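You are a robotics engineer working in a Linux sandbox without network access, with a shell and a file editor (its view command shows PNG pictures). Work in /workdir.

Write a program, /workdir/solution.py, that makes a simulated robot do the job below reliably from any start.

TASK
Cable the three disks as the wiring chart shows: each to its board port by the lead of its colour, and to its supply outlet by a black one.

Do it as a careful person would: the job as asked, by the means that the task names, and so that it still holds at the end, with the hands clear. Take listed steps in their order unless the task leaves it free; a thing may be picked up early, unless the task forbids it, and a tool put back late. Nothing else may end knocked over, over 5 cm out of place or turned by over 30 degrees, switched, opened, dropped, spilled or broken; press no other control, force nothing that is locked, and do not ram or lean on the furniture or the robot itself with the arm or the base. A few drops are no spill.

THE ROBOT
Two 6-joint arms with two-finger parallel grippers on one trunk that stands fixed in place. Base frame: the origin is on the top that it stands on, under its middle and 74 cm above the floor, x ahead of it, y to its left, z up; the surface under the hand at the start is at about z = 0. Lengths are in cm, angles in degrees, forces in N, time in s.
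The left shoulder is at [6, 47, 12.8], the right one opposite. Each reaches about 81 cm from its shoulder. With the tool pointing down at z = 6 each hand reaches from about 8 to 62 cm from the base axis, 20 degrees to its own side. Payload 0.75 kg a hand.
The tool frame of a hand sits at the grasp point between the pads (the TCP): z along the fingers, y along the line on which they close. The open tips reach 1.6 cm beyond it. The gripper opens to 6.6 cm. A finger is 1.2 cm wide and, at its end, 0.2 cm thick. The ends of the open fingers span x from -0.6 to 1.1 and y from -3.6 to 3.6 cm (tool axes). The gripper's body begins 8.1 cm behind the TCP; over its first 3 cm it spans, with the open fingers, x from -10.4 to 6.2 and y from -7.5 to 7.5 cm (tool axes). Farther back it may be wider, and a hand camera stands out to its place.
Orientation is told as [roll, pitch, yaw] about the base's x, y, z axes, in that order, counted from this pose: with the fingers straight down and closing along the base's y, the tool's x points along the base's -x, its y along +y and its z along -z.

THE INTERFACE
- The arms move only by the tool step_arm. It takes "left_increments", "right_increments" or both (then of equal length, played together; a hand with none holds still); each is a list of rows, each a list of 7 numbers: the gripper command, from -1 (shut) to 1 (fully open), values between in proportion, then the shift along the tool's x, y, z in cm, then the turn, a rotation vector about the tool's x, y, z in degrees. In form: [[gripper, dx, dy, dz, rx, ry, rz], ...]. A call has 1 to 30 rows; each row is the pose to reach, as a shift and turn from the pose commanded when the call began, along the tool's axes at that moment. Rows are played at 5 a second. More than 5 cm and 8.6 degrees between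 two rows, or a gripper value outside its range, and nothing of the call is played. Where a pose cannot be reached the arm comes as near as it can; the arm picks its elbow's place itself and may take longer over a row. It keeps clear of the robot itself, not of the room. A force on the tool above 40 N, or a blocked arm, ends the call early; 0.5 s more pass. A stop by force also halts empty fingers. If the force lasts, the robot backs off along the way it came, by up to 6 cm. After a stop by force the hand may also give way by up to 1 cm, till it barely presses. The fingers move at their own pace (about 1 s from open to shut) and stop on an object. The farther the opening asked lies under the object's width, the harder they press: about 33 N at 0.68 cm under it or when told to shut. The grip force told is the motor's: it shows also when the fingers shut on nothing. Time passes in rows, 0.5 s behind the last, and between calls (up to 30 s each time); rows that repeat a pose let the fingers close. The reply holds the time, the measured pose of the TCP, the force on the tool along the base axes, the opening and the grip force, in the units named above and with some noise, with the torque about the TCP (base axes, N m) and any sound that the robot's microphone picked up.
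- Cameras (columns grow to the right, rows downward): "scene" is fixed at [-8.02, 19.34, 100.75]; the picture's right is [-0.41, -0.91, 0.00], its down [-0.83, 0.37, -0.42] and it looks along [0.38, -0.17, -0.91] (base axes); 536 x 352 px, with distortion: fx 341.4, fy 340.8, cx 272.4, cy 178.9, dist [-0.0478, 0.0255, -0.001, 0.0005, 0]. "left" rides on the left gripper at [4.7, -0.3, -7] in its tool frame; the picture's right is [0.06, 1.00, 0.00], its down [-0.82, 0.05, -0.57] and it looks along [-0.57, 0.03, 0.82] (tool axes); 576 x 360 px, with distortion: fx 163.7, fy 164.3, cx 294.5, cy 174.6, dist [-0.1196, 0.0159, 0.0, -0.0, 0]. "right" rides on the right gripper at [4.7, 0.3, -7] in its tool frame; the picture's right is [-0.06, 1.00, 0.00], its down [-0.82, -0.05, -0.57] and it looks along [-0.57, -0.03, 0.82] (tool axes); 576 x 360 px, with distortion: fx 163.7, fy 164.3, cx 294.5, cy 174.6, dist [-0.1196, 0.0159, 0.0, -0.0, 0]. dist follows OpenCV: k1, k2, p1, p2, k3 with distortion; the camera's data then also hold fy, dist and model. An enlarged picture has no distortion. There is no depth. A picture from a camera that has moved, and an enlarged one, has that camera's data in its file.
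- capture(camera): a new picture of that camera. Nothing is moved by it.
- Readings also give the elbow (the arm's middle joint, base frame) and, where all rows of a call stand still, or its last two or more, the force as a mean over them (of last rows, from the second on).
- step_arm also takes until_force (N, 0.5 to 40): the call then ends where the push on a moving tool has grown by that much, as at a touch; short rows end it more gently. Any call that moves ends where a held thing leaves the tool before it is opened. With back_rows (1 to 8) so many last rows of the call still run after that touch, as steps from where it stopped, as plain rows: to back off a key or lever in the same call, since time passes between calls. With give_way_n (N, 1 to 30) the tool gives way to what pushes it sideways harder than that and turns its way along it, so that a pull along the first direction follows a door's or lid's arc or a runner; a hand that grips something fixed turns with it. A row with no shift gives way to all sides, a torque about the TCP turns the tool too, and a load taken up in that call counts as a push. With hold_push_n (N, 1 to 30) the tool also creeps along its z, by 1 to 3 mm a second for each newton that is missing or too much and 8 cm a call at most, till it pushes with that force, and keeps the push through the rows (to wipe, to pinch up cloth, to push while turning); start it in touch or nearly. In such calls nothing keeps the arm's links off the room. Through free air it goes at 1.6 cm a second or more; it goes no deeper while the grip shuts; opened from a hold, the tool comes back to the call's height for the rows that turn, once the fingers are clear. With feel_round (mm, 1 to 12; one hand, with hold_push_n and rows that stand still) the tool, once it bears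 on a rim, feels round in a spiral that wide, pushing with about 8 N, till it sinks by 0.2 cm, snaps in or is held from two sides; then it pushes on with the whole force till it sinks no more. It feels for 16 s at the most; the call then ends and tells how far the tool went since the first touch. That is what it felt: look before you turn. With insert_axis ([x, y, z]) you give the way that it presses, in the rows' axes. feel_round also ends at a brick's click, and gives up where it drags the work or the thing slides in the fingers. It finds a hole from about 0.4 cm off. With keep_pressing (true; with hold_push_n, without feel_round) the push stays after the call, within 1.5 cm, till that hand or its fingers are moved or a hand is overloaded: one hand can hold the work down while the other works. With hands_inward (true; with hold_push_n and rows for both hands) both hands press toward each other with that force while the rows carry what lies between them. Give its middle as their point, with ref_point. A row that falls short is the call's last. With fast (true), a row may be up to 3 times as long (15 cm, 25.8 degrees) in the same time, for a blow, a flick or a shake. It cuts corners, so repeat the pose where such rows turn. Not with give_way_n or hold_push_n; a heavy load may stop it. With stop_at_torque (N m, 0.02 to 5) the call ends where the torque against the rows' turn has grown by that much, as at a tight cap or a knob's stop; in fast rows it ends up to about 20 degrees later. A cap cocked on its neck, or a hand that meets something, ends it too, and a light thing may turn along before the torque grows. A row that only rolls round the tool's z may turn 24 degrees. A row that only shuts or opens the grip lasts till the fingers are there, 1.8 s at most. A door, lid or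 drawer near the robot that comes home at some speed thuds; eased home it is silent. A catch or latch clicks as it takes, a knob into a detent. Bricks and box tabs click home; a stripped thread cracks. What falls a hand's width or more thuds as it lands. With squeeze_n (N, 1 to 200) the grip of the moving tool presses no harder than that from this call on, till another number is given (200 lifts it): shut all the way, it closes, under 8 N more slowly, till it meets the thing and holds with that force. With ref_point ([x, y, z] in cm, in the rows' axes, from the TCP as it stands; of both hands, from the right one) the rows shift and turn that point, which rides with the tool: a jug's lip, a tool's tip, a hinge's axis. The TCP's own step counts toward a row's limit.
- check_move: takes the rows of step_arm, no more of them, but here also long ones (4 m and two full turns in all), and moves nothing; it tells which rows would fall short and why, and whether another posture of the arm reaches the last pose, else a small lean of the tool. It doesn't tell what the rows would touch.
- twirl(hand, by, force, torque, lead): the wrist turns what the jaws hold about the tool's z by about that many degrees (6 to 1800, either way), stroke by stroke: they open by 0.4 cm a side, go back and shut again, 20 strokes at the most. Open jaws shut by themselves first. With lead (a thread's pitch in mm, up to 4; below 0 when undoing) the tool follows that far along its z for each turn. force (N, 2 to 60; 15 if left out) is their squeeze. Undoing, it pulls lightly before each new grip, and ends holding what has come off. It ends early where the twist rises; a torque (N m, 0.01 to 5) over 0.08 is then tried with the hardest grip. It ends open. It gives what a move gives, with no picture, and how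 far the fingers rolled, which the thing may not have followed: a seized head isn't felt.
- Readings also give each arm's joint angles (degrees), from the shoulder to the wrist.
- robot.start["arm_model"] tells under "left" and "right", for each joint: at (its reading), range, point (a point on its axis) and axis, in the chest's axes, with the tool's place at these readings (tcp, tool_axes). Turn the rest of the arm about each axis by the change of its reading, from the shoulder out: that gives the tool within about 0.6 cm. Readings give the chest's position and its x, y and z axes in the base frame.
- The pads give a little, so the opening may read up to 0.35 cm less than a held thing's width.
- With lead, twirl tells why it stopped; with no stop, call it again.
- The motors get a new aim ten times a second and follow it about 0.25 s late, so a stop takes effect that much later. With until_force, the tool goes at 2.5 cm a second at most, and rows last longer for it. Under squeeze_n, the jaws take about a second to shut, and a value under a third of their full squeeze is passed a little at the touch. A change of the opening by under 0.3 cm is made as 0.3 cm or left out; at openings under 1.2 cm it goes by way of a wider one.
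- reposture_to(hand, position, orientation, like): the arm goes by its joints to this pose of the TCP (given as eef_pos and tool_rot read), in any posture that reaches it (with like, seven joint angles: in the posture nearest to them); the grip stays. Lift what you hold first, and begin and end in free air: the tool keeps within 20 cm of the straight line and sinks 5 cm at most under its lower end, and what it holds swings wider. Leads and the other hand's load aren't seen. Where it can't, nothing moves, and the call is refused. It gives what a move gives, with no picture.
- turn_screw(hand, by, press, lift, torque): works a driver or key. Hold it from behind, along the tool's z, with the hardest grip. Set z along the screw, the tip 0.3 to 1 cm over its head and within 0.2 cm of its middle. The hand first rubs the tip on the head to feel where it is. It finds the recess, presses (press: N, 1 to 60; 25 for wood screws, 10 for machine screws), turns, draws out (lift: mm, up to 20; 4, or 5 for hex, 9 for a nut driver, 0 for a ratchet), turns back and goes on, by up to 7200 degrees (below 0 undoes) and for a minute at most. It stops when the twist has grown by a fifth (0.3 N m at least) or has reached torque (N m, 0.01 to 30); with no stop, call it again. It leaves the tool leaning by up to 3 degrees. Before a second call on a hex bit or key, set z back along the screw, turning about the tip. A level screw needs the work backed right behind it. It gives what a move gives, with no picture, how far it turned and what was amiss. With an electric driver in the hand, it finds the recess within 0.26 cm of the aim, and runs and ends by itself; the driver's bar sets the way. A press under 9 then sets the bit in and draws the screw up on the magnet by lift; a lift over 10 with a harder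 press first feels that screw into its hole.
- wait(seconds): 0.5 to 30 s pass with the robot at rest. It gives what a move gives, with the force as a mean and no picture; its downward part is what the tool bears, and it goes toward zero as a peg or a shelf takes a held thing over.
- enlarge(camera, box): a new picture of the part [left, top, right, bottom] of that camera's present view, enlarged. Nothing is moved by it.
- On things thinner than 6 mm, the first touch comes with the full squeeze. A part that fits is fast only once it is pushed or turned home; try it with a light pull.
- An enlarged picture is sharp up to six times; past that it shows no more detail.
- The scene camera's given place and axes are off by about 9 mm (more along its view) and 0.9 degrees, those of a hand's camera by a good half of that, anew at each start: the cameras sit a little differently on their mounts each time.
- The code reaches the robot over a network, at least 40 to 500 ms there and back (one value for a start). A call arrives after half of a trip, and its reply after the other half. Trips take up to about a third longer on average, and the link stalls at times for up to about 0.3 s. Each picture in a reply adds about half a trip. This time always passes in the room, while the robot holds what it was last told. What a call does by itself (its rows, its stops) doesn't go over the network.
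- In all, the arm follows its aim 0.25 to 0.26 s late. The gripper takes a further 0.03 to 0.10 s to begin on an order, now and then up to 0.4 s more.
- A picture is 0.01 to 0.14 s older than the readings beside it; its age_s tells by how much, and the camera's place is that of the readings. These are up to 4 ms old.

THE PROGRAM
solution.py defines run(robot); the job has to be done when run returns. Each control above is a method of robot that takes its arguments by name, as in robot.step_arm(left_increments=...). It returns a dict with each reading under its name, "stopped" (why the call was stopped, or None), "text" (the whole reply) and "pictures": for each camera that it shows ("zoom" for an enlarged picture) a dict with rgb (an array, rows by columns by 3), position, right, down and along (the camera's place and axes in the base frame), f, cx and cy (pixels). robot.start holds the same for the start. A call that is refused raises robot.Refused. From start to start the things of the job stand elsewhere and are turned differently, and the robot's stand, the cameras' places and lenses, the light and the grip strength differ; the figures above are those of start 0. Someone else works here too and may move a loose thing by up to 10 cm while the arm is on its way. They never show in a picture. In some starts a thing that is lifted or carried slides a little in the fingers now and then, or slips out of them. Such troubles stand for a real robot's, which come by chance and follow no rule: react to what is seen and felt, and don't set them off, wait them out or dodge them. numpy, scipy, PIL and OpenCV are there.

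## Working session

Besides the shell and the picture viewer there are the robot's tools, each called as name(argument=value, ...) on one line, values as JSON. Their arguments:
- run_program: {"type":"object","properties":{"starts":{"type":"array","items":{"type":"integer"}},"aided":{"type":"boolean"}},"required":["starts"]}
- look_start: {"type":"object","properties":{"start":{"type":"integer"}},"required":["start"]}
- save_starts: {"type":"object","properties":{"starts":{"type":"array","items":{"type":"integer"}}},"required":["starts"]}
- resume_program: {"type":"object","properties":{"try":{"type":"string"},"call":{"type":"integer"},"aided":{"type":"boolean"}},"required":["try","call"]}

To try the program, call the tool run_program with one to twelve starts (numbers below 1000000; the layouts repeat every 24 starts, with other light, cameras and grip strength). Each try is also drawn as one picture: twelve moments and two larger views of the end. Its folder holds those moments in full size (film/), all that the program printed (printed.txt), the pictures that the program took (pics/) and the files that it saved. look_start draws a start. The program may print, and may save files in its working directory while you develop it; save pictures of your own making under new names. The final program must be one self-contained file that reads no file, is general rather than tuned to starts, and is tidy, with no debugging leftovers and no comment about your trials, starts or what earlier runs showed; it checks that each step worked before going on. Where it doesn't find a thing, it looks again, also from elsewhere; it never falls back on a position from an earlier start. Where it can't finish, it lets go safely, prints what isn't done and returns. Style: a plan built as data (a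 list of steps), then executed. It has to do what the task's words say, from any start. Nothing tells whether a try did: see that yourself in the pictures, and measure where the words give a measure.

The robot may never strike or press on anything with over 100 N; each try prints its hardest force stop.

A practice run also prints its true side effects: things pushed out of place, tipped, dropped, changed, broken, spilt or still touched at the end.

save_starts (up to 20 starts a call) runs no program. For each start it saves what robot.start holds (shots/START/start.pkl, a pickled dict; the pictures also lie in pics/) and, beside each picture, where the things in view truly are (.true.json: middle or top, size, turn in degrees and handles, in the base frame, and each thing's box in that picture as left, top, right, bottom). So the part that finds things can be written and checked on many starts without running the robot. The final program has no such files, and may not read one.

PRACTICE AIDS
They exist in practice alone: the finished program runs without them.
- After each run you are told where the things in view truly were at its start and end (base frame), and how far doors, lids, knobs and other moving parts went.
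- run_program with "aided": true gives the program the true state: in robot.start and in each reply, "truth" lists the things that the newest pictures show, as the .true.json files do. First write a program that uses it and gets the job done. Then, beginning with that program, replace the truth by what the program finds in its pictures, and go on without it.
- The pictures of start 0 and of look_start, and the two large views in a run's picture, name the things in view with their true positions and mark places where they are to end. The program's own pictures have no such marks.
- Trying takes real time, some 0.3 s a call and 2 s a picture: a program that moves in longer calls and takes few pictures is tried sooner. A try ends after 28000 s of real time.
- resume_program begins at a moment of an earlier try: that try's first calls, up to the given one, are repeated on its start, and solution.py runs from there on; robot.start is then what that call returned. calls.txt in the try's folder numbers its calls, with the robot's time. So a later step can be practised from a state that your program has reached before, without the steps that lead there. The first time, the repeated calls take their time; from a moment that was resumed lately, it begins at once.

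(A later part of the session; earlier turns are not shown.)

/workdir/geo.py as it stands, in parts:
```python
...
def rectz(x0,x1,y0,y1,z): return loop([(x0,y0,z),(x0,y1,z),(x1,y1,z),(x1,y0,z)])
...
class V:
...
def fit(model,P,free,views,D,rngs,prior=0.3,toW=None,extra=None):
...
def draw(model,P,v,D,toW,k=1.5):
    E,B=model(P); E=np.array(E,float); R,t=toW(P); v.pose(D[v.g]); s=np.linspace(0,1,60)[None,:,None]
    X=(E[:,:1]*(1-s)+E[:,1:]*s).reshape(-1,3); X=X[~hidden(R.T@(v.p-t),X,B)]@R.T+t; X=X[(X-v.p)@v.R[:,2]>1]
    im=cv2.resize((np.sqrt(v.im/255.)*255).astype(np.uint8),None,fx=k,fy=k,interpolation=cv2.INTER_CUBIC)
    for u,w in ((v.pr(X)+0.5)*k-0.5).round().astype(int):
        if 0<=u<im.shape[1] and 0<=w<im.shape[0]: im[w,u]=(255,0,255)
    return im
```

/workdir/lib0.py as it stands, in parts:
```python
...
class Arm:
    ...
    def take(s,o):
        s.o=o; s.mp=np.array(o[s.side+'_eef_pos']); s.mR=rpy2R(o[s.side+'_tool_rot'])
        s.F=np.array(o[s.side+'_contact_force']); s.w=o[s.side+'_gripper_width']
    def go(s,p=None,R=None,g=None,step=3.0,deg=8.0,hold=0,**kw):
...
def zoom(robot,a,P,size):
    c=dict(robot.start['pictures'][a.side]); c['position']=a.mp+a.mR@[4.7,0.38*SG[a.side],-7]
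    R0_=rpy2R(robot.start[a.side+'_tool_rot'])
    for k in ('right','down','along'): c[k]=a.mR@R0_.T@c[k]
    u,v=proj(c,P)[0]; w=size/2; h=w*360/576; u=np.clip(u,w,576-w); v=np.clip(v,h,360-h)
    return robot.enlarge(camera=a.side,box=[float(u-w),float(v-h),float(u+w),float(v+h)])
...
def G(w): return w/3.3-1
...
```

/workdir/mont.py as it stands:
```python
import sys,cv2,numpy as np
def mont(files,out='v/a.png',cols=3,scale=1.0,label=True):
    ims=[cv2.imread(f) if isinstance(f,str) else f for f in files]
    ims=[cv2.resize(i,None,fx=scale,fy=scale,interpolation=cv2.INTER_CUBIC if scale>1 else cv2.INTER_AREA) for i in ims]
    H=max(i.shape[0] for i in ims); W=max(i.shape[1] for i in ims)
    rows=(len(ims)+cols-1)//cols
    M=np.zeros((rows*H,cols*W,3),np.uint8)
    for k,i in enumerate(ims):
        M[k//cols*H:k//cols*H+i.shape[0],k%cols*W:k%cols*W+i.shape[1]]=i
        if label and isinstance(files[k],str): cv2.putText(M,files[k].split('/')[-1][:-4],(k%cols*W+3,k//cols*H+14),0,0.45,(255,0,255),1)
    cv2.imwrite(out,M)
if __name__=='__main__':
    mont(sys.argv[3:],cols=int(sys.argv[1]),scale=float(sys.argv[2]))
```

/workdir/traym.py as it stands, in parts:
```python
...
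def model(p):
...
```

run_program(starts=[0,7,2], aided=true)

```text
start 0: the program ran to its end; ended at 171 s after 90 calls; force stops 0; side effects: none; picture: runs/012_start0/film.png
truly, at the start (base frame, cm): red data lead middle [11.9, 16.0, 0.2]; red data plug middle [11.5, 6.5, 0.4], turned 102.0 degrees; red data plug middle [16.2, 7.5, 0.4], turned 102.0 degrees; black power lead middle [15.4, -26.2, 0.3]; black power plug middle [12.4, -17.1, 0.4], turned -86.0 degrees; black power plug middle [17.2, -16.8, 0.6], turned -86.0 degrees; yellow data lead middle [33.0, 27.6, 0.2]; yellow data plug middle [27.8, 19.7, 0.4], turned 71.0 degrees; yellow data plug middle [32.3, 18.1, 0.4], turned 71.0 degrees; black power lead middle [35.9, -38.6, 0.3]; black power plug middle [30.0, -31.2, 0.4], turned -66.0 degrees; black power plug middle [34.3, -29.2, 0.6], turned -66.0 degrees; blue data lead middle [42.3, 29.7, 0.2]; blue data plug middle [38.9, 21.8, 0.4], turned 96.0 degrees; blue data plug middle [43.7, 21.0, 0.4], turned 71.0 degrees; black power lead middle [43.3, -35.7, 0.3]
truly, at the end (base frame, cm): red data lead middle [11.9, 16.0, 0.2]; red data plug middle [11.5, 6.5, 0.4], turned 102.0 degrees; red data plug middle [16.2, 7.5, 0.4], turned 102.0 degrees; black power lead middle [15.4, -26.2, 0.3]; black power plug middle [12.4, -17.1, 0.4], turned -86.0 degrees; black power plug middle [17.2, -16.8, 0.6], turned -86.0 degrees; yellow data lead middle [33.0, 27.6, 0.2]; yellow data plug middle [27.8, 19.7, 0.4], turned 71.0 degrees; yellow data plug middle [32.3, 18.1, 0.4], turned 71.0 degrees; black power lead middle [35.9, -38.6, 0.3]; black power plug middle [30.0, -31.2, 0.4], turned -66.0 degrees; black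 power plug middle [34.3, -29.2, 0.6], turned -66.0 degrees; blue data lead middle [42.3, 29.7, 0.2]; blue data plug middle [38.9, 21.8, 0.4], turned 96.0 degrees; blue data plug middle [43.7, 21.0, 0.4], turned 71.0 degrees; black power lead middle [43.3, -35.7, 0.3]
44

start 7: the program ran to its end; ended at 173 s after 90 calls; force stops 0; side effects: none; picture: runs/012_start7/film.png
truly, at the start (base frame, cm): red data lead middle [14.5, 21.3, 0.2]; red data plug middle [15.0, 11.8, 0.4], turned 107.0 degrees; red data plug middle [19.6, 13.2, 0.4], turned 107.0 degrees; black power lead middle [24.6, -40.7, 0.3]; black power plug middle [19.8, -32.4, 0.4], turned -74.0 degrees; black power plug middle [24.4, -31.1, 0.6], turned -74.0 degrees; yellow data lead middle [34.2, 21.5, 0.2]; yellow data plug middle [28.2, 14.1, 0.4], turned 65.0 degrees; yellow data plug middle [32.6, 12.1, 0.4], turned 65.0 degrees; black power lead middle [36.2, -44.6, 0.3]; black power plug middle [31.4, -36.4, 0.4], turned -75.0 degrees; black power plug middle [36.1, -35.1, 0.6], turned -75.0 degrees; blue data lead middle [42.2, 23.4, 0.2]; blue data plug middle [40.1, 14.0, 0.4], turned 98.0 degrees; blue data plug middle [44.8, 14.7, 0.4], turned 84.0 degrees; black power lead middle [45.1, -42.7, 0.3]
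truly, at the end (base frame, cm): red data lead middle [14.5, 21.3, 0.2]; red data plug middle [15.0, 11.8, 0.4], turned 107.0 degrees; red data plug middle [19.6, 13.2, 0.4], turned 107.0 degrees; black power lead middle [24.6, -40.7, 0.3]; black power plug middle [19.8, -32.4, 0.4], turned -74.0 degrees; black power plug middle [24.4, -31.1, 0.6], turned -74.0 degrees; yellow data lead middle [34.2, 21.5, 0.2]; yellow data plug middle [28.2, 14.1, 0.4], turned 65.0 degrees; yellow data plug middle [32.6, 12.1, 0.4], turned 65.0 degrees; black power lead middle [36.2, -44.6, 0.3]; black power plug middle [31.4, -36.4, 0.4], turned -75.0 degrees; black power plug middle [36.1, -35.1, 0.6], turned -75.0 degrees; blue data lead middle [42.2, 23.4, 0.2]; blue data plug middle [40.1, 14.0, 0.4], turned 98.0 degrees; blue data plug middle [44.8, 14.7, 0.4], turned 84.0 degrees; black power lead middle [45.1, -42.7, 0.3]
44

start 2: the program ran to its end; ended at 183 s after 90 calls; force stops 0; side effects: none; picture: runs/012_start2/film.png
truly, at the start (base frame, cm): red data lead middle [13.5, 26.8, 0.2]; red data plug middle [15.9, 17.6, 0.4], turned 119.0 degrees; red data plug middle [20.1, 19.9, 0.4], turned 119.0 degrees; black power lead middle [24.0, -39.3, 0.3]; black power plug middle [18.9, -31.3, 0.4], turned -70.0 degrees; black power plug middle [23.4, -29.7, 0.6], turned -71.0 degrees; yellow data lead middle [35.1, 26.4, 0.2]; yellow data plug middle [32.0, 17.3, 0.4], turned 86.0 degrees; yellow data plug middle [36.8, 17.0, 0.4], turned 86.0 degrees; black power lead middle [31.7, -37.3, 0.3]; black power plug middle [31.4, -27.7, 0.4], turned -102.0 degrees; black power plug middle [36.1, -29.0, 0.6], turned -104.0 degrees; blue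 data lead middle [44.7, 27.7, 0.2]; blue data plug middle [40.4, 19.2, 0.4], turned 78.0 degrees; blue data plug middle [45.1, 18.2, 0.4], turned 78.0 degrees; black power lead middle [49.7, -39.3, 0.3]
truly, at the end (base frame, cm): red data lead middle [13.5, 26.8, 0.2]; red data plug middle [15.9, 17.6, 0.4], turned 119.0 degrees; red data plug middle [20.1, 19.9, 0.4], turned 119.0 degrees; black power lead middle [24.0, -39.3, 0.3]; black power plug middle [18.9, -31.3, 0.4], turned -70.0 degrees; black power plug middle [23.4, -29.7, 0.6], turned -71.0 degrees; yellow data lead middle [35.1, 26.4, 0.2]; yellow data plug middle [32.0, 17.3, 0.4], turned 86.0 degrees; yellow data plug middle [36.8, 17.0, 0.4], turned 86.0 degrees; black power lead middle [31.7, -37.3, 0.3]; black power plug middle [31.4, -27.7, 0.4], turned -102.0 degrees; black power plug middle [36.1, -29.0, 0.6], turned -104.0 degrees; blue data lead middle [44.7, 27.7, 0.2]; blue data plug middle [40.4, 19.2, 0.4], turned 78.0 degrees; blue data plug middle [45.1, 18.2, 0.4], turned 78.0 degrees; black power lead middle [49.7, -39.3, 0.3]
44
```

```bash
cd /workdir; ls runs/012_start0; mkdir -p src; cat > src/a_geometry.py <<'EOF'
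"""Cable three disks to their board ports and supply outlets, as the wiring chart shows.

Lengths are in cm, angles in radians unless a name or a comment says otherwise.
Poses are 4 x 4 matrices.
"""
import itertools
import math

import cv2
import numpy as np
from scipy import ndimage
from scipy.optimize import least_squares
from scipy.spatial.transform import Rotation

DEG = math.pi / 180
UP = np.array([0.0, 0.0, 1.0])


class Trouble(Exception):
    """A step did not work."""


# ---------------------------------------------------------------- geometry

def unit(v):
    v = np.asarray(v, float)
    return v / np.linalg.norm(v)


def pose(position=(0, 0, 0), rotation=None):
    T = np.eye(4)
    T[:3, 3] = position
    if rotation is not None:
        T[:3, :3] = rotation
    return T


def inverse(T):
    return pose(-T[:3, :3].T @ T[:3, 3], T[:3, :3].T)


def apply(T, points):
    return np.asarray(points, float) @ T[:3, :3].T + T[:3, 3]


def shifted(T, shift):
    return pose(T[:3, 3] + shift, T[:3, :3])


def rot_y(a):
    c, s = math.cos(a), math.sin(a)
    return np.array([[c, 0, s], [0, 1, 0], [-s, 0, c]])


def rot_z(a):
    c, s = math.cos(a), math.sin(a)
    return np.array([[c, -s, 0], [s, c, 0], [0, 0, 1]])


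def rot(vector):
    return cv2.Rodrigues(np.asarray(vector, float))[0]


def rotvec(R):
    return Rotation.from_matrix(R).as_rotvec()


def axes(z, y):
    """The rotation with this z axis whose y axis is nearest to y."""
    z = unit(z)
    y = unit(np.asarray(y, float) - z * np.dot(y, z))
    return np.column_stack([np.cross(y, z), y, z])


def heading(a):
    return np.array([math.cos(a), math.sin(a), 0.0])


def wrap(a, period=2 * math.pi):
    return (a + period / 2) % period - period / 2


def difference(A, B):
    """Shift and turn from A to B, along A's axes."""
    D = inverse(A) @ B
    return np.r_[D[:3, 3], rotvec(D[:3, :3])]


def motion(d):
    return pose(d[:3], rot(d[3:]))


def between(A, B, t):
    return A @ motion(difference(A, B) * t)


def gap(A, B):
    """Distance and angle between two poses."""
    d = difference(A, B)
    return np.linalg.norm(d[:3]), np.linalg.norm(d[3:])


# ---------------------------------------------------------------- kinematics

UPPER_ARM, FOREARM, HAND, CRANK = math.hypot(30, 6), 30.0, 20.0, math.atan2(6, 30)
JOINT_LOW = np.array([-175, -104, 2, -175, -105, -175]) * DEG
JOINT_HIGH = np.array([175, 70, 178, 175, 126, 175]) * DEG


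class Chain:
    """The six joints of one arm. sign is 1 for the right arm and -1 for its mirror image."""

    def __init__(self, shoulder, sign):
        self.shoulder, self.sign = np.asarray(shoulder, float), sign

    def links(self, q):
        """Elbow, wrist, tool pose and the six joint axes."""
        s = self.sign
        A = rot_z(s * q[0])
        elbow = self.shoulder + A @ rot_y(q[1] + CRANK)[:, 2] * UPPER_ARM
        B = A @ rot_y(q[1] + q[2])
        wrist = elbow + B[:, 2] * FOREARM
        C = B @ rot_z(s * q[3])
        R = C @ rot_y(q[4]) @ rot_z(s * q[5])
        turn = np.array([s * UP, A[:, 1], A[:, 1], s * B[:, 2], C[:, 1], s * R[:, 2]])
        return elbow, wrist, pose(wrist + R[:, 2] * HAND, R), turn

    def tool(self, q):
        return self.links(q)[2]

    def solve(self, T, margin=0.0):
        """All joint angles within range that give the tool this pose."""
        d = T[:3, 3] - T[:3, 2] * HAND - self.shoulder
        c = (d @ d - UPPER_ARM ** 2 - FOREARM ** 2) / (2 * UPPER_ARM * FOREARM)
        if abs(c) > 1:
            return []
        bend, swing = math.acos(c), math.atan2(d[1], d[0])
        lean = math.atan2(math.hypot(d[0], d[1]), d[2]) - math.atan2(
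            FOREARM * math.sin(bend), UPPER_ARM + FOREARM * c)
        M = (rot_z(swing) @ rot_y(lean + bend)).T @ T[:3, :3]
        found = []
        for k in (1, -1):
            q = np.array([self.sign * swing, lean - CRANK, bend + CRANK,
                          self.sign * math.atan2(k * M[1, 2], k * M[0, 2]),
                          k * math.acos(min(1.0, max(-1.0, M[2, 2]))),
                          self.sign * math.atan2(k * M[2, 1], -k * M[2, 0])])
            if (q >= JOINT_LOW + margin).all() and (q <= JOINT_HIGH - margin).all():
                found.append(q)
        return found

    def nearest(self, T, q):
        return min(self.solve(T), key=lambda s: np.abs(s - q).sum(), default=None)


EOF
cat > src/b_picture.py <<'EOF'
# ---------------------------------------------------------------- pictures and edge models

class Picture:
    """An undistorted picture. camera is the pose of the axes right, down and along."""

    def __init__(self, data, camera):
        self.rgb, self.camera = data["rgb"], camera
        self.f, self.centre = data["f"], np.array([data["cx"], data["cy"]])
        self.size = np.array(self.rgb.shape[1::-1])
        self.root = np.sqrt(self.rgb.astype(np.float32))
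        self.soft = cv2.GaussianBlur(self.root, (0, 0), 0.8)
        self.covered = np.zeros(self.rgb.shape[:2], np.uint8)

    def pixels(self, local):
        """Where points given in the camera's axes show."""
        return local[..., :2] / np.maximum(local[..., 2:], 1e-3) * self.f + self.centre

    def project(self, points):
        return self.pixels(apply(inverse(self.camera), points))

    def rays(self, pixels):
        xy = (np.asarray(pixels, float) - self.centre) / self.f
        return np.concatenate([xy, np.ones_like(xy[..., :1])], -1) @ self.camera[:3, :3].T

    def on_level(self, pixels, z):
        rays, eye = self.rays(pixels), self.camera[:3, 3]
        return eye + rays * (z - eye[2]) / np.minimum(rays[..., 2:], -1e-6)

    def shows(self, pixels, border=3):
        inside = ((pixels > border) & (pixels < self.size - 1 - border)).all(-1)
        u, v = np.moveaxis(np.clip(pixels, 0, self.size - 1).astype(int), -1, 0)
        return inside & (self.covered[v, u] == 0)

    def flat(self, image, plane, size, step):
        """The image as it lies on the xy plane of a pose, with that pose's origin in the middle."""
        x, y = ((np.arange(n) - (n - 1) / 2) * step for n in size)
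        grid = np.stack(np.broadcast_arrays(x[None], y[:, None], 0.0), -1)
        pixels = self.project(apply(plane, grid))
        return sample(image, pixels), self.shows(pixels, 0)


def sample(image, pixels):
    u = np.clip(pixels, -1, 2000).astype(np.float32)
    return cv2.remap(image, u[..., 0], u[..., 1], cv2.INTER_LINEAR,
                     borderMode=cv2.BORDER_REPLICATE)


def box_edges(box):
    x, y, z = box[:2], box[2:4], box[4:]
    return ([((x[0], b, c), (x[1], b, c)) for b in y for c in z]
            + [((a, y[0], c), (a, y[1], c)) for a in x for c in z]
            + [((a, b, z[0]), (a, b, z[1])) for a in x for b in y])


def outline(corners):
    return list(zip(corners, corners[1:] + corners[:1]))


def hidden_by(boxes, eye, points, shrink=0.03):
    """Which points lie behind one of the boxes (x0, x1, y0, y1, z0, z1), seen from eye."""
    boxes = np.asarray(boxes, float).reshape(-1, 6)
    d = (points - eye)[:, None]
    d = np.where(np.abs(d) < 1e-9, 1e-9, d)
    t0, t1 = (boxes[:, 0::2] + shrink - eye) / d, (boxes[:, 1::2] - shrink - eye) / d
    enter, leave = np.minimum(t0, t1).max(2), np.maximum(t0, t1).min(2)
    return ((enter < leave) & (enter < 1) & (leave > 0)).any(1)


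class Shape:
    """Straight edges and the boxes that hide them. An edge may name a point on its brighter side."""

    def __init__(self):
        self.edges, self.bright, self.boxes = [], [], []

    def add(self, edges, bright=None):
        self.edges += edges
        self.bright += [(math.nan,) * 3 if bright is None else bright] * len(edges)

    def add_label(self, corners):
        self.add(outline(corners), tuple(np.mean(corners, 0)))

    def add_box(self, box):
        self.boxes.append(box)
        self.add(box_edges(box))

    def marks(self, picture, place, spacing=7):
        """Points along the edges that show with the shape at place (camera's axes): each one's
        position in the shape, pixel, normal, whether that points to the brighter side, and edge."""
        edges = np.array(self.edges, float)
        ends = apply(place, edges)
        lengths = np.linalg.norm(ends[:, 1] - ends[:, 0], axis=1)
        depth = np.maximum(ends[..., 2].mean(1), 3.0)
        counts = np.clip(lengths * picture.f / depth / spacing, 2, 40).astype(int)
        index = np.repeat(np.arange(len(edges)), counts)
        t = np.concatenate([(np.arange(n) + 1) / (n + 1) for n in counts])[:, None]
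        along = (edges[:, 1] - edges[:, 0])[index]
        points = edges[index, 0] + t * along
        local = apply(place, points)
        pixels = picture.pixels(local)
        tangent = picture.pixels(apply(place, points + 0.001 * along)) - pixels
        stretch = np.linalg.norm(tangent, axis=1) + 1e-12
        normals = tangent[:, ::-1] * (-1, 1) / stretch[:, None]
        keep = (local[:, 2] > 1.5) & picture.shows(pixels) & (stretch * 1000 > counts[index])
        keep[keep] = ~hidden_by(self.boxes, inverse(place)[:3, 3], points[keep])
        bright = np.array(self.bright, float)[index]
        known = ~np.isnan(bright[:, 0])
        inward = picture.pixels(apply(place, points + 0.01 * np.nan_to_num(bright - points))) - pixels
        normals[(inward * normals).sum(1) < 0] *= -1
        return points[keep], pixels[keep], normals[keep], known[keep], index[keep]


def steps_across(picture, pixels, normals, known, reach):
    """The strength of the picture's step at offsets along each normal."""
    offsets = np.arange(-reach - 1, reach + 1.01, 0.5)
    line = pixels[:, None] + offsets[:, None] * normals[:, None]
    along = (normals[:, ::-1] * (-1, 1))[:, None]
    profile = sum(sample(picture.soft, line + k * along) for k in (-2, 0, 2)) / 3
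    slope = profile[:, 2:] - profile[:, :-2]
    strength = np.where(known[:, None], slope.sum(2) / 1.73, np.linalg.norm(slope, axis=2))
    return offsets[1:-1], strength


def nearest_steps(offsets, strength, reach):
    """Offset and strength of the best step in each row, preferring near ones."""
    inner = strength[:, 1:-1]
    peaks = np.where((inner >= strength[:, 2:]) & (inner > strength[:, :-2]), inner, 0)
    best = (peaks * np.exp(-0.85 * (offsets[1:-1] / reach) ** 2)).argmax(1)
    rows = np.arange(len(best))
    a, b, c = (strength[rows, best + k] for k in range(3))
    fine = np.clip(0.25 * (a - c) / np.minimum(a - 2 * b + c, -1e-6), -0.5, 0.5)
    return offsets[best + 1] + fine, peaks[rows, best]


def fit_shape(shape, views, guess, spread, reaches, weak=0.3):
    """Fit a shape's pose to its edges in views, a list of (picture, pose of its camera).

    spread holds the expected errors of the guess along and about the shape's axes. Returns the
    pose and the share of edge points that lie on a step."""
    T, share = guess, 0.0
    stiffness = np.diag(1 / np.square(spread))
    for reach in reaches:
        found = []
        for picture, camera in views:
            points, pixels, normals, known, _ = shape.marks(picture, inverse(camera) @ T)
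            if len(points):
                offset, strength = nearest_steps(*steps_across(picture, pixels, normals, known, reach), reach)
                weight = np.clip(strength - weak, 0, 1) * np.where(known, 1.0, 0.5)
                found.append((picture, inverse(camera), points, pixels + offset[:, None] * normals, normals, weight))
        if not found:
            return guess, 0.0
        scale = max(0.3 * reach, 0.7)
        for _ in range(4):
            H, g, hits = stiffness.copy(), stiffness @ difference(T, guess), []
            for picture, view, points, seen, normals, weight in found:
                place = view @ T
                local = apply(place, points)
                error = ((seen - picture.pixels(local)) * normals).sum(1)
                slope = np.c_[normals, -(normals * local[:, :2]).sum(1) / local[:, 2]]
                slope = slope * (picture.f / local[:, 2:]) @ place[:3, :3]
                J = np.c_[slope, np.cross(points, slope)]
                w = weight / (1 + (error / scale) ** 2) / (2.5 * scale) ** 2
                H += J.T @ (J * w[:, None])
                g += J.T @ (w * error)
                hits.append((np.abs(error) < 1.0) & (weight > 0))
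            T = T @ motion(np.linalg.solve(H, g))
        share = float(np.concatenate(hits).mean())
    return T, share


def best_slide(shape, picture, place, reach):
    """The slide of the shape's image, in pixels, that lays its edges best on the picture's."""
    _, pixels, normals, known, _ = shape.marks(picture, place, 10)
    if not len(pixels):
        return np.zeros(2), 0.0
    step = max(1, round(reach / 16))
    grey = cv2.GaussianBlur(picture.root.mean(2), (0, 0), 0.5 + 0.6 * step)
    slopes = np.dstack([cv2.Sobel(grey, cv2.CV_32F, *order) for order in ((1, 0), (0, 1))]) * step / 4
    k = np.arange(-reach, reach + 1, step, dtype=float)
    slides = np.stack(np.meshgrid(k, k), -1).reshape(-1, 2)
    across = np.einsum("psk,pk->ps", sample(slopes, pixels[:, None] + slides), normals)
    score = np.where(known[:, None], np.clip(across, -2, 2), np.minimum(np.abs(across), 1)).mean(0)
    return slides[score.argmax()], float(score.max())


EOF
cat > src/c_tray.py <<'EOF'
# ---------------------------------------------------------------- the tray

# Tray frame: origin on the table under the row of board ports, x toward the disks, y to the left.
PLATE = (-11.0, 11.8, -16.4, 16.4, 0.0, 1.2)
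BOARD = (-10.42, 3.58, 0.7, 15.7, 1.95, 2.11)
SUPPLY = (-10.35, -0.45, -15.6, -2.2, 1.2, 7.5)
HEAT_SINK = (-9.4, -5.8, 9.2, 13.05, 2.11, 3.5)
PORT_Y = (12.7, 8.2, 3.7)
OUTLET_Y = (-4.5, -9.0, -13.5)
DISK_Y = (10.5, 0.0, -10.5)
DISK_X, DISK_TOP = 9.0, 11.45


def level_rectangle(x0, x1, y0, y1, z):
    return [(x0, y0, z), (x0, y1, z), (x1, y1, z), (x1, y0, z)]


def tray_shape():
    shape = Shape()
    for box in (PLATE, BOARD, SUPPLY):
        shape.add_box(box)
    shape.boxes.append(HEAT_SINK)
    for y in PORT_Y:
        shape.add_label(level_rectangle(-3.5, -1.3, y - 1.1, y + 1.1, BOARD[5]))
        shape.add_box((-0.42, 0.42, y - 0.9, y + 0.9, BOARD[5], 2.91))
    for y in OUTLET_Y:
        shape.add_label(level_rectangle(-5.4, -3.4, y - 1.0, y + 1.0, SUPPLY[5]))
        shape.boxes.append((-2.7, -1.5, y - 0.9, y + 0.9, SUPPLY[5], 8.3))
    for y in DISK_Y:
        shape.add_label([(8.39, y - 3, 3.5), (8.39, y + 3, 3.5), (8.39, y + 3, 11.04), (8.39, y - 3, 11.04)])
        shape.add_box((8.4, 9.6, y - 3.5, y + 3.5, 3.05, DISK_TOP))
        shape.add_box((8.1, 9.9, y - 3.8, y + 3.8, PLATE[5], 3.05))
        shape.add_box((8.58, 9.42, y + 0.92, y + 2.72, DISK_TOP, 12.22))
        shape.boxes.append((8.58, 9.42, y - 2.7, y - 0.05, DISK_TOP, 12.22))
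    return shape


TRAY = tray_shape()


def tray_features(picture):
    """Brightness and greenness, each of about unit contrast."""
    red, green, blue = np.moveaxis(picture.soft, 2, 0)
    return np.dstack([picture.soft.mean(2) / 6, (green - np.maximum(red, blue * 0.95)) / 2.0])


def top_template(box, labels, green, step):
    """How the top of the board or the supply looks from above, and the labels' places in it."""
    middle = np.array([box[0] + box[1], box[2] + box[3]]) / 2
    x, y = (middle[k] + np.arange(-n, n + 1) * step for k, n in enumerate(
        (round((box[1] - box[0] + 1.6) / 2 / step), round((box[3] - box[2] + 1.6) / 2 / step))))
    x, y = np.meshgrid(x, y)
    inside = (x > box[0]) & (x < box[1]) & (y > box[2]) & (y < box[3])
    template = np.dstack([np.where(inside, 0.0, 0.5), np.where(inside, green, 0.0)])
    for lx, ly in labels:
        template[(np.abs(x - lx) < 1.05) & (np.abs(y - ly) < 1.05)] = (1.2, 0.0)
    return template.astype(np.float32), middle


def find_tray(picture):
    """The tray's pose from a picture that shows the board and the supply, and the fit's share."""
    step, size, middle = 0.25, (240, 360), np.array([32.0, 0.0])
    parts = [(BOARD, [(-2.4, y) for y in PORT_Y], 1.0), (SUPPLY, [(-4.4, y) for y in OUTLET_Y], 0.0)]
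    templates = [top_template(*part, step) for part in parts]
    features, best = tray_features(picture), (-1.0,)
    for yaw in np.arange(-45, 46, 3) * DEG:
        maps = []
        for (box, _, _), (template, offset) in zip(parts, templates):
            plane = pose((*middle, box[5]), rot_z(yaw)) @ pose((*offset, 0))
            flat, _ = picture.flat(features, plane, np.add(size, template.shape[1::-1]) - 1, step)
            flat += np.random.default_rng(0).normal(0, 0.03, flat.shape).astype(np.float32)
            maps.append(cv2.matchTemplate(flat, template, cv2.TM_CCOEFF_NORMED))
        total = maps[0] + cv2.dilate(maps[1], np.ones((13, 13), np.uint8))
        row, column = np.unravel_index(total.argmax(), total.shape)
        if total[row, column] > best[0]:
            near = np.full_like(total, -1)
            window = np.s_[max(row - 6, 0):row + 7, max(column - 6, 0):column + 7]
            near[window] = maps[1][window]
            cells = [(column, row), np.unravel_index(near.argmax(), near.shape)[::-1]]
            best = (total[row, column], [pose((*middle, 0), rot_z(yaw)) @ pose(
                (*((np.array(cell) - (np.array(size) - 1) / 2) * step), 0)) for cell in cells])
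    points = [[(*label, box[5]) for label in labels] for box, labels, _ in parts]
    seen = picture.project(np.concatenate([apply(T, p) for T, p in zip(best[1], points)]))
    points, guess = np.concatenate(points), best[1][0]
    spread = np.array([2, 2, 1.5, 3 * DEG, 3 * DEG, 4 * DEG])
    d = least_squares(lambda d: np.r_[(picture.project(apply(guess @ motion(d), points)) - seen).ravel() / 2,
                                      d / spread], np.zeros(6)).x
    return fit_shape(TRAY, [(picture, picture.camera)], guess @ motion(d), spread, (7, 6, 5, 4, 3, 2, 2))


EOF
cat > dev.py <<'EOF'
import glob,pickle,json,sys,time
exec(''.join(open(f).read() for f in sorted(glob.glob('/workdir/src/[a-y]_*.py'))))
from mont import mont
np.set_printoptions(precision=2,suppress=True,linewidth=200)
def campose(c): return pose(c['position'],Rotation.from_matrix(np.array([c['right'],c['down'],c['along']]).T).as_matrix())
def readpose(o,side): return pose(o[side+'_eef_pos'],Rotation.from_euler('xyz',o[side+'_tool_rot'],degrees=True).as_matrix()@np.diag([-1.,1,-1]))
def loadpic(f):
    c=json.load(open(f[:-4]+'.json')); c['rgb']=cv2.imread(f)[...,::-1].copy(); return Picture(c,campose(c))
def overlay(pic,items,k=1.0,gamma=0.6):
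    im=cv2.resize(((pic.rgb[...,::-1]/255.)**gamma*255).astype(np.uint8),None,fx=k,fy=k,interpolation=cv2.INTER_CUBIC)
    for j,(shape,place) in enumerate(items):
        for u,v in ((shape.marks(pic,place,3)[1]+0.5)*k-0.5).round().astype(int): im[v,u]=[(255,0,255),(255,255,0),(0,255,0)][j%3]
    return im
EOF
cat > t1.py <<'EOF'
from dev import *
out={}
for s in (0,7,2):
    log=pickle.load(open(f'runs/012_start{s}/cal.pkl','rb')); t=time.time(); r=[]
    for e in log:
        p=Picture(e['pic'],campose(e['pic'])); T,sh=find_tray(p); e['rel']=inverse(p.camera)@T; e['share']=sh; r.append(sh)
    print(s,time.time()-t,np.array(r)); out[s]=[{k:(v if k!='pic' else campose(v)) for k,v in e.items()} for e in log]
    if s==7:
        bad=np.argsort(r)[:6]; mont([overlay(Picture(log[i]['pic'],None),[(TRAY,log[i]['rel'])]) for i in bad])
pickle.dump(out,open('cal_all.pkl','wb'))
EOF
python3 t1.py
```

```text
cal.pkl
calls.txt
film
film.png
pics
printed.txt
solution.py
0 125.71813488006592 [0.74 0.77 0.84 0.77 0.75 0.86 0.67 0.75 0.84 0.79 0.76 0.68 0.75 0.74 0.83 0.77 0.68 0.8  0.72 0.67 0.66 0.76 0.8  0.87 0.85 0.76 0.45 0.76 0.86 0.79 0.82 0.8  0.81 0.74 0.84 0.79 0.79 0.76 0.85
 0.77 0.82 0.75 0.78 0.81]
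7 125.62783694267273 [0.64 0.73 0.22 0.66 0.73 0.75 0.63 0.62 0.77 0.68 0.66 0.6  0.65 0.69 0.72 0.68 0.61 0.77 0.7  0.58 0.6  0.69 0.73 0.77 0.72 0.67 0.67 0.69 0.64 0.7  0.74 0.72 0.68 0.71 0.75 0.67 0.73 0.66 0.77
 0.63 0.77 0.67 0.73 0.77]
2 103.21452283859253 [0.76 0.8  0.78 0.81 0.74 0.84 0.75 0.79 0.83 0.81 0.76 0.76 0.8  0.75 0.87 0.75 0.74 0.84 0.78 0.69 0.65 0.82 0.8  0.92 0.42 0.83 0.8  0.78 0.78 0.75 0.83 0.82 0.83 0.63 0.87 0.86 0.78 0.76 0.86
 0.78 0.87 0.71 0.8  0.84]
```

View /workdir/v/a.png

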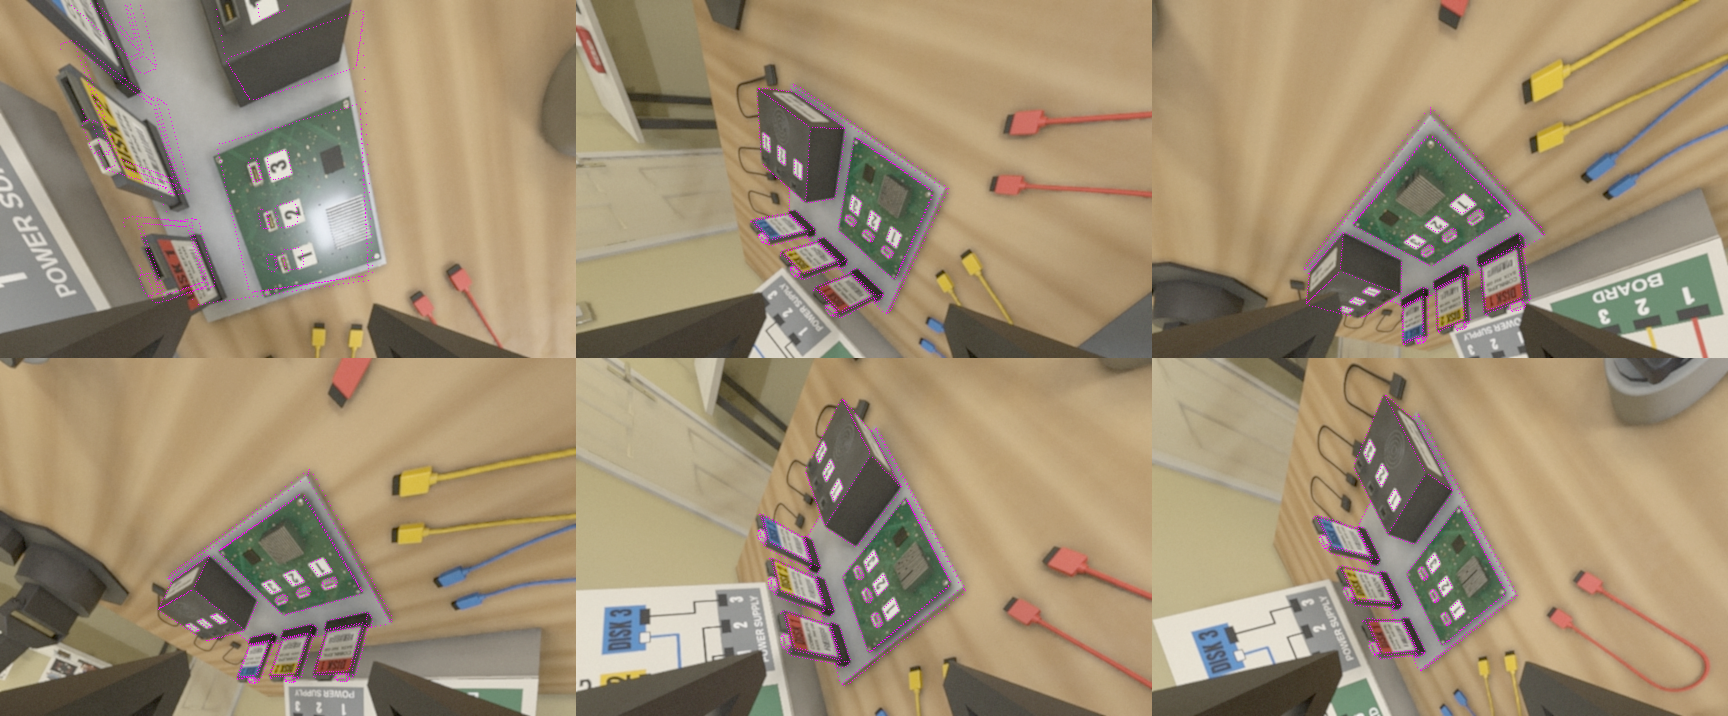

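```bash
cd /workdir; cat > ba2.py <<'EOF'
from traym import *
import traym, dev
from mont import mont
P,D0=pickle.load(open('ba1.pkl','rb')); k=10.5/10.36
for n in P:
    if n not in('tx','ty','tyaw'): P[n]*=k
for n in 'bz bsz pz psz dl0 dl1 dsz tz hz dlb dz fz'.split(): P[n]-=0.6
P.update(tx0=-11.2,hy0=9.1,psa=0.6,psb=0.9,dW=3.5,dz=P['dsz']-0.75,dp=10.5,bp=4.5,pp=4.5,tx=0,ty=0,tyaw=0,psz=P['pz']+0.8,z0=0.0)
def model2(p):
    E,B=model(p); E=[tuple((x,y,p['z0'] if z==0 else z) for x,y,z in e) for e in E]
    for k in (1,0,-1):
        y=p['ps2']+k*4.5; E+=rectz(p['psx']-p['pia'],p['psx']+p['pia'],y-p['pib'],y+p['pib'],p['psz']-0.1)
    return E,B
P.update(pia=0.42,pib=0.68)
al=pickle.load(open('cal_all.pkl','rb')); views=[];D={}
for s in (0,2):
    fs=sorted(glob.glob(f'runs/012_start{s}/pics/*zoom.png')); o=sorted(range(44),key=lambda i:np.linalg.norm(al[s][i]['rel'][:3,3]))
    for i in [i for i in o if al[s][i]['share']>0.72][:8]:
        v=V(fs[i],len(views)); C=dev.inverse(al[s][i]['rel']); v.p0,v.R0=C[:3,3]-[0,0,0.52],C[:3,:3]; D[v.g]=np.zeros(6); views.append(v)
free=[k for k in P if k not in ('tx','ty','tyaw','dp','bz','bp','pp')]
fit(model2,P,free,views,D,[4,3,2,2],toW=toW,prior=0.1)
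print({k:round(v,3) for k,v in P.items()})
pickle.dump((P,D),open('ba2.pkl','wb'))
mont([draw(model2,P,views[i],D,toW) for i in (0,2,8,10)],cols=2)
EOF
time python3 ba2.py
cat > armfit.py <<'EOF'
from dev import *
al=pickle.load(open('cal_all.pkl','rb'))
CH={'left':Chain([6,47,12.8],-1),'right':Chain([6,-47,12.8],1)}
def grav(ch,q):
    e,w,T,ax=ch.links(q); pts=[(ch.shoulder+e)/2,(e+w)/2,w+T[:3,2]*8-T[:3,0]*0.8]; m=[0.8,0.7,0.8]; org=[ch.shoulder,ch.shoulder,e,w,w,w]; first=[0,0,1,2,2,2]
    return np.array([sum(m[k]*np.cross(pts[k]-org[j],-UP)@ax[j] for k in range(first[j],3)) for j in range(6)])*0.098
data=[]
for s in al:
    for e in al[s]:
        if e['share']<0.55: continue
        ch=CH[e['side']]; T=readpose(e['o'],e['side']); q=ch.nearest(T,e['cmd'])
        data.append(dict(s=list(al).index(s),a=int(e['side']=='right'),ch=ch,q=q,g=grav(ch,q),dirn=np.sign(e['cmd']-e['prev']),cam=inverse(T)@e['pic'],rel=e['rel'],lag=e['cmd']-q,F=e['o'][e['side']+'_contact_force']))
def run(flex,back,bdir):
    def res(x,raw=False):
        r=[]; G=x[-18:].reshape(3,6); X=x[:-18].reshape(3,28)
        for d in data:
            y=X[d['s']]; a=y[4+12*d['a']:][:12]
            q=d['q']+(a[:6]+flex*G[0]*d['g']+back*G[1]*np.tanh(d['g']/np.array([1,.3,.2,.03,.03,.01]))+bdir*G[2]*d['dirn'])*DEG
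            C=d['ch'].tool(q)@d['cam']@motion(a[6:]*[1,1,1,DEG,DEG,DEG]); E=difference(C,pose([34+y[0],-4+y[1],y[3]],rot_z(y[2]*DEG))@inverse(d['rel']))
            r.append(E/[1,1,1,DEG,DEG,DEG])
        if raw: return np.array(r)
        return np.r_[(np.array(r)/[.2,.2,.2,.4,.4,.4]).ravel(),(X[:,4:].reshape(6,12)/[2,2,2,2,2,2,.5,.5,.8,.5,.5,.5]).ravel(),X[:,3]/0.5,G.ravel()/3]
    s=least_squares(res,np.zeros(3*28+18),max_nfev=8); r=res(s.x,True); print(flex,back,bdir,'rms',r.std(0)); return s.x
for c in ((0,0,0),(1,0,0),(1,1,1)):
    x=run(*c)
    if c[0]: print(x[-18:].reshape(3,6))
X=x[:-18].reshape(3,28); print(X[:,:4]); print(X[:,4:].reshape(6,12))
for j in range(6):
    l=np.array([d['lag'][j]/DEG for d in data]); A=np.array([[d['dirn'][j],d['g'][j],1] for d in data]); c=np.linalg.lstsq(A,l,rcond=None)[0]; print(j,'lag',c,(l-A@c).std().round(2),'g range',A[:,1].min().round(2),A[:,1].max().round(2))
EOF
time python3 armfit.py
```

```text
4 13843 0.35
3 13757 0.28
2 13729 0.25
2 13733 0.25
{'tx': 0, 'ty': 0, 'tyaw': 0, 'bx0': -10.382, 'bx1': 3.579, 'by0': 0.72, 'by1': 15.701, 'bz': 1.589, 'bl0': -3.513, 'bl1': -1.273, 'blw': 1.121, 'bs2': 8.2, 'bp': 4.5, 'bsz': 2.45, 'px0': -10.352, 'px1': -0.444, 'py0': -15.666, 'py1': -2.234, 'pz': 6.902, 'pl0': -5.413, 'pl1': -3.373, 'plw': 1.013, 'ps2': -9.013, 'pp': 4.5, 'psz': 7.761, 'psx': -2.047, 'dx': 8.417, 'dp': 10.5, 'dlw': 3.018, 'dl0': 2.94, 'dl1': 10.513, 'dsx': 8.89, 'dsz': 11.789, 'dd': 1.794, 'dw': -1.398, 'tx0': -11.057, 'tx1': 11.829, 'ty0': -16.46, 'ty1': 16.486, 'tz': 0.655, 'hx0': -9.392, 'hx1': -5.805, 'hy0': 9.065, 'hy1': 12.994, 'hz': 3.042, 'bsa': 0.431, 'bsb': 0.902, 'psa': 0.538, 'psb': 0.827, 'wsb': 1.333, 'dlb': 8.248, 'dW': 3.496, 'dz': 10.952, 'fa': 0.761, 'fb': 3.795, 'fz': 2.518, 'z0': 0.36, 'pia':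 0.42, 'pib': 0.68}
0 0 0 rms [0.17 0.1  0.07 0.14 0.25 0.15]
1 0 0 rms [0.16 0.11 0.07 0.14 0.25 0.15]
[[-0.   -0.   -0.15  0.21 -0.02  0.16]
 [ 0.    0.    0.    0.    0.    0.  ]
 [ 0.    0.    0.    0.    0.    0.  ]]
1 1 1 rms [0.16 0.11 0.07 0.14 0.24 0.16]
[[-0.   -0.01 -0.32  0.11  0.13  0.32]
 [ 0.    0.08  1.13  0.   -0.09 -0.01]
 [-0.04 -0.   -0.02 -0.03 -0.03  0.01]]
[[ 0.07 -1.    0.36 -0.45]
 [-2.29 -6.48 -4.56 -0.22]
 [-6.22 -1.92 -6.54 -0.27]]
[[ 0.73 -0.08 -0.33 -2.26  1.95 -1.74  0.   -0.1   0.82  0.07 -0.17  0.01]
 [ 1.56  0.27  0.01 -3.14  0.38  2.89  0.08  0.48  0.42  0.13  0.03  0.23]
 [-0.69  0.01 -0.18  2.32  0.54 -3.32  0.27  0.22  0.18  0.03 -0.31  0.01]
 [ 0.79 -0.33  0.85 -0.61 -1.81 -1.6  -0.17 -0.24  0.1  -0.25  0.29  0.1 ]
 [ 0.38  0.05 -0.47  1.39 -1.04  1.63 -0.47  0.27  0.33  0.19  0.27  0.11]
 [-0.08 -0.18  0.62 -1.64  0.47 -1.13  0.03  0.33 -1.62  0.35  0.3   0.12]]
0 lag [-0.02  0.   -0.08] 0.33 g range 0.0 0.0
1 lag [ 0.84 -0.16  0.76] 0.3 g range -0.08 7.37
2 lag [ 0.46 -0.47  1.44] 0.42 g range 3.19 3.84
3 lag [0.07 1.32 0.24] 0.29 g range -0.37 0.34
4 lag [ 0.22  0.56 -0.17] 0.3 g range -0.03 0.47
5 lag [ 0.15  4.92 -0.2 ] 0.43 g range -0.03 0.04
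real	0m15.562s
user	0m20.972s
sys	0m0.644s

real	0m50.549s
user	0m52.891s
sys	0m0.080s
```

View /workdir/v/a.png

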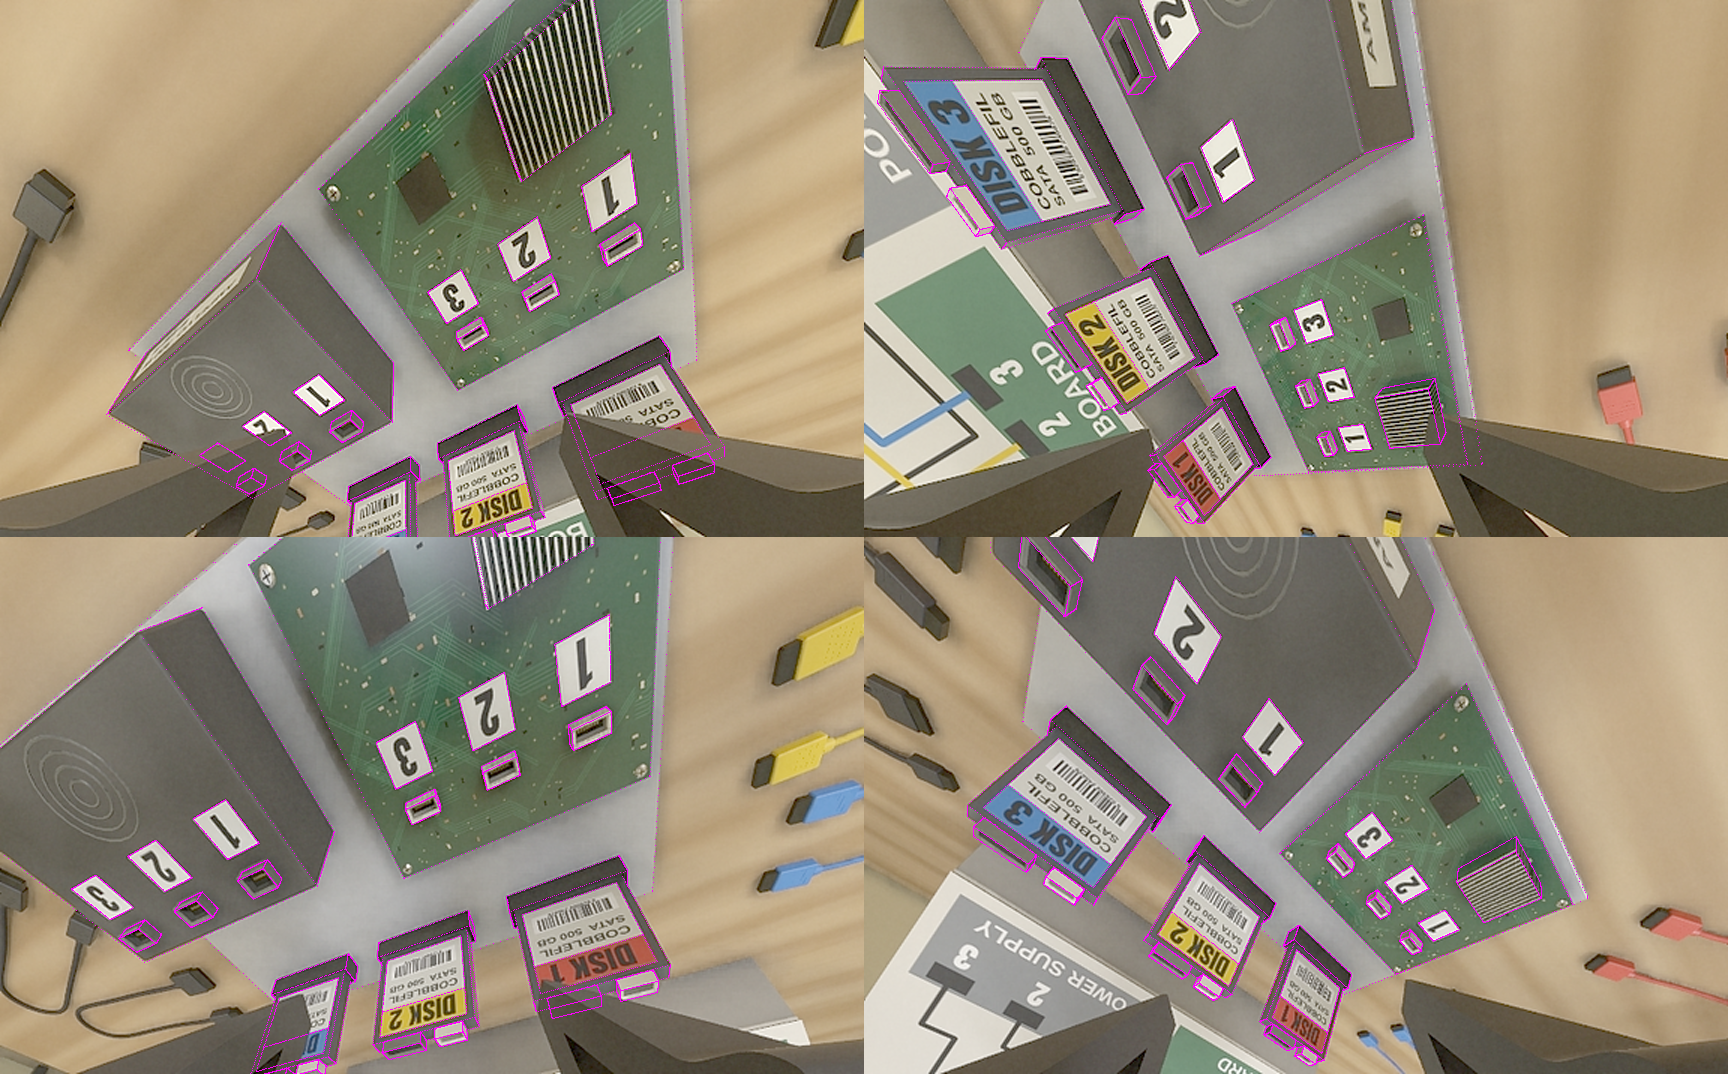

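```bash
cd /workdir
cat > x1.py <<'EOF'
import pickle
def run(robot):
    ch=Chain([6,47,12.8],-1); side='left'
    def rp(o): return pose(o[side+'_eef_pos'],Rotation.from_euler('xyz',o[side+'_tool_rot'],degrees=True).as_matrix()@np.diag([-1.,1,-1]))
    o=robot.reposture_to(hand=side,position=[30,18,27],orientation=[0,0,0]); print(o['text'][:300])
    st=dict(aim=pose([30,18,27],np.diag([-1.,1,-1]))); log=[]
    st['q']=ch.solve(st['aim'])[0]
    def play(qs,tag):
        for i in range(0,len(qs),30):
            Ts=[ch.tool(q) for q in qs[i:i+30]]
            rows=[[1.0,*map(float,d[:3]),*map(float,d[3:]/DEG)] for d in (difference(st['aim'],T) for T in Ts)]
            o=robot.step_arm(left_increments=rows); st['aim']=Ts[-1]
        st['q']=qs[-1]; log.append((tag,qs[-1],o))
    for T in (pose([33,4,20],axes([1,0,-0.9],[0,1,0])),pose([30,22,18],axes([1,0,-0.9],[0,1,0]))):
        q1=ch.nearest(T,st['q']); play([st['q']+(q1-st['q'])*t for t in np.linspace(0,1,40)[1:]],'go')
        for amp in (0.25,):
            for k in list(range(1,11))+list(range(9,-11,-1))+list(range(-9,1)): play([q1+k*amp*DEG],'ramp')
        rng=np.random.default_rng(0)
        for i in range(6):
            q=q1+rng.normal(0,0.6,6)*DEG
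            play([q+a*DEG*np.array([1,1.2,1,1,1,1]) for a in (1.6,1.6,-1.4,-1.4,1.2,1.2,-1.0,-1.0,.9,.9,-.8,-.8,.7,.7,-.6,-.6,.5,.5,-.4,-.4,.3,-.3,0,0)],'dither')
        for i in range(3): o=robot.wait(seconds=2); log.append(('wait',st['q'],o))
    pickle.dump([(a,b,{k:v for k,v in o.items() if k!='pictures'}) for a,b,o in log],open('fr.pkl','wb'))
EOF
cat src/a_geometry.py x1.py > solution.py
```

```text
(no output)
```

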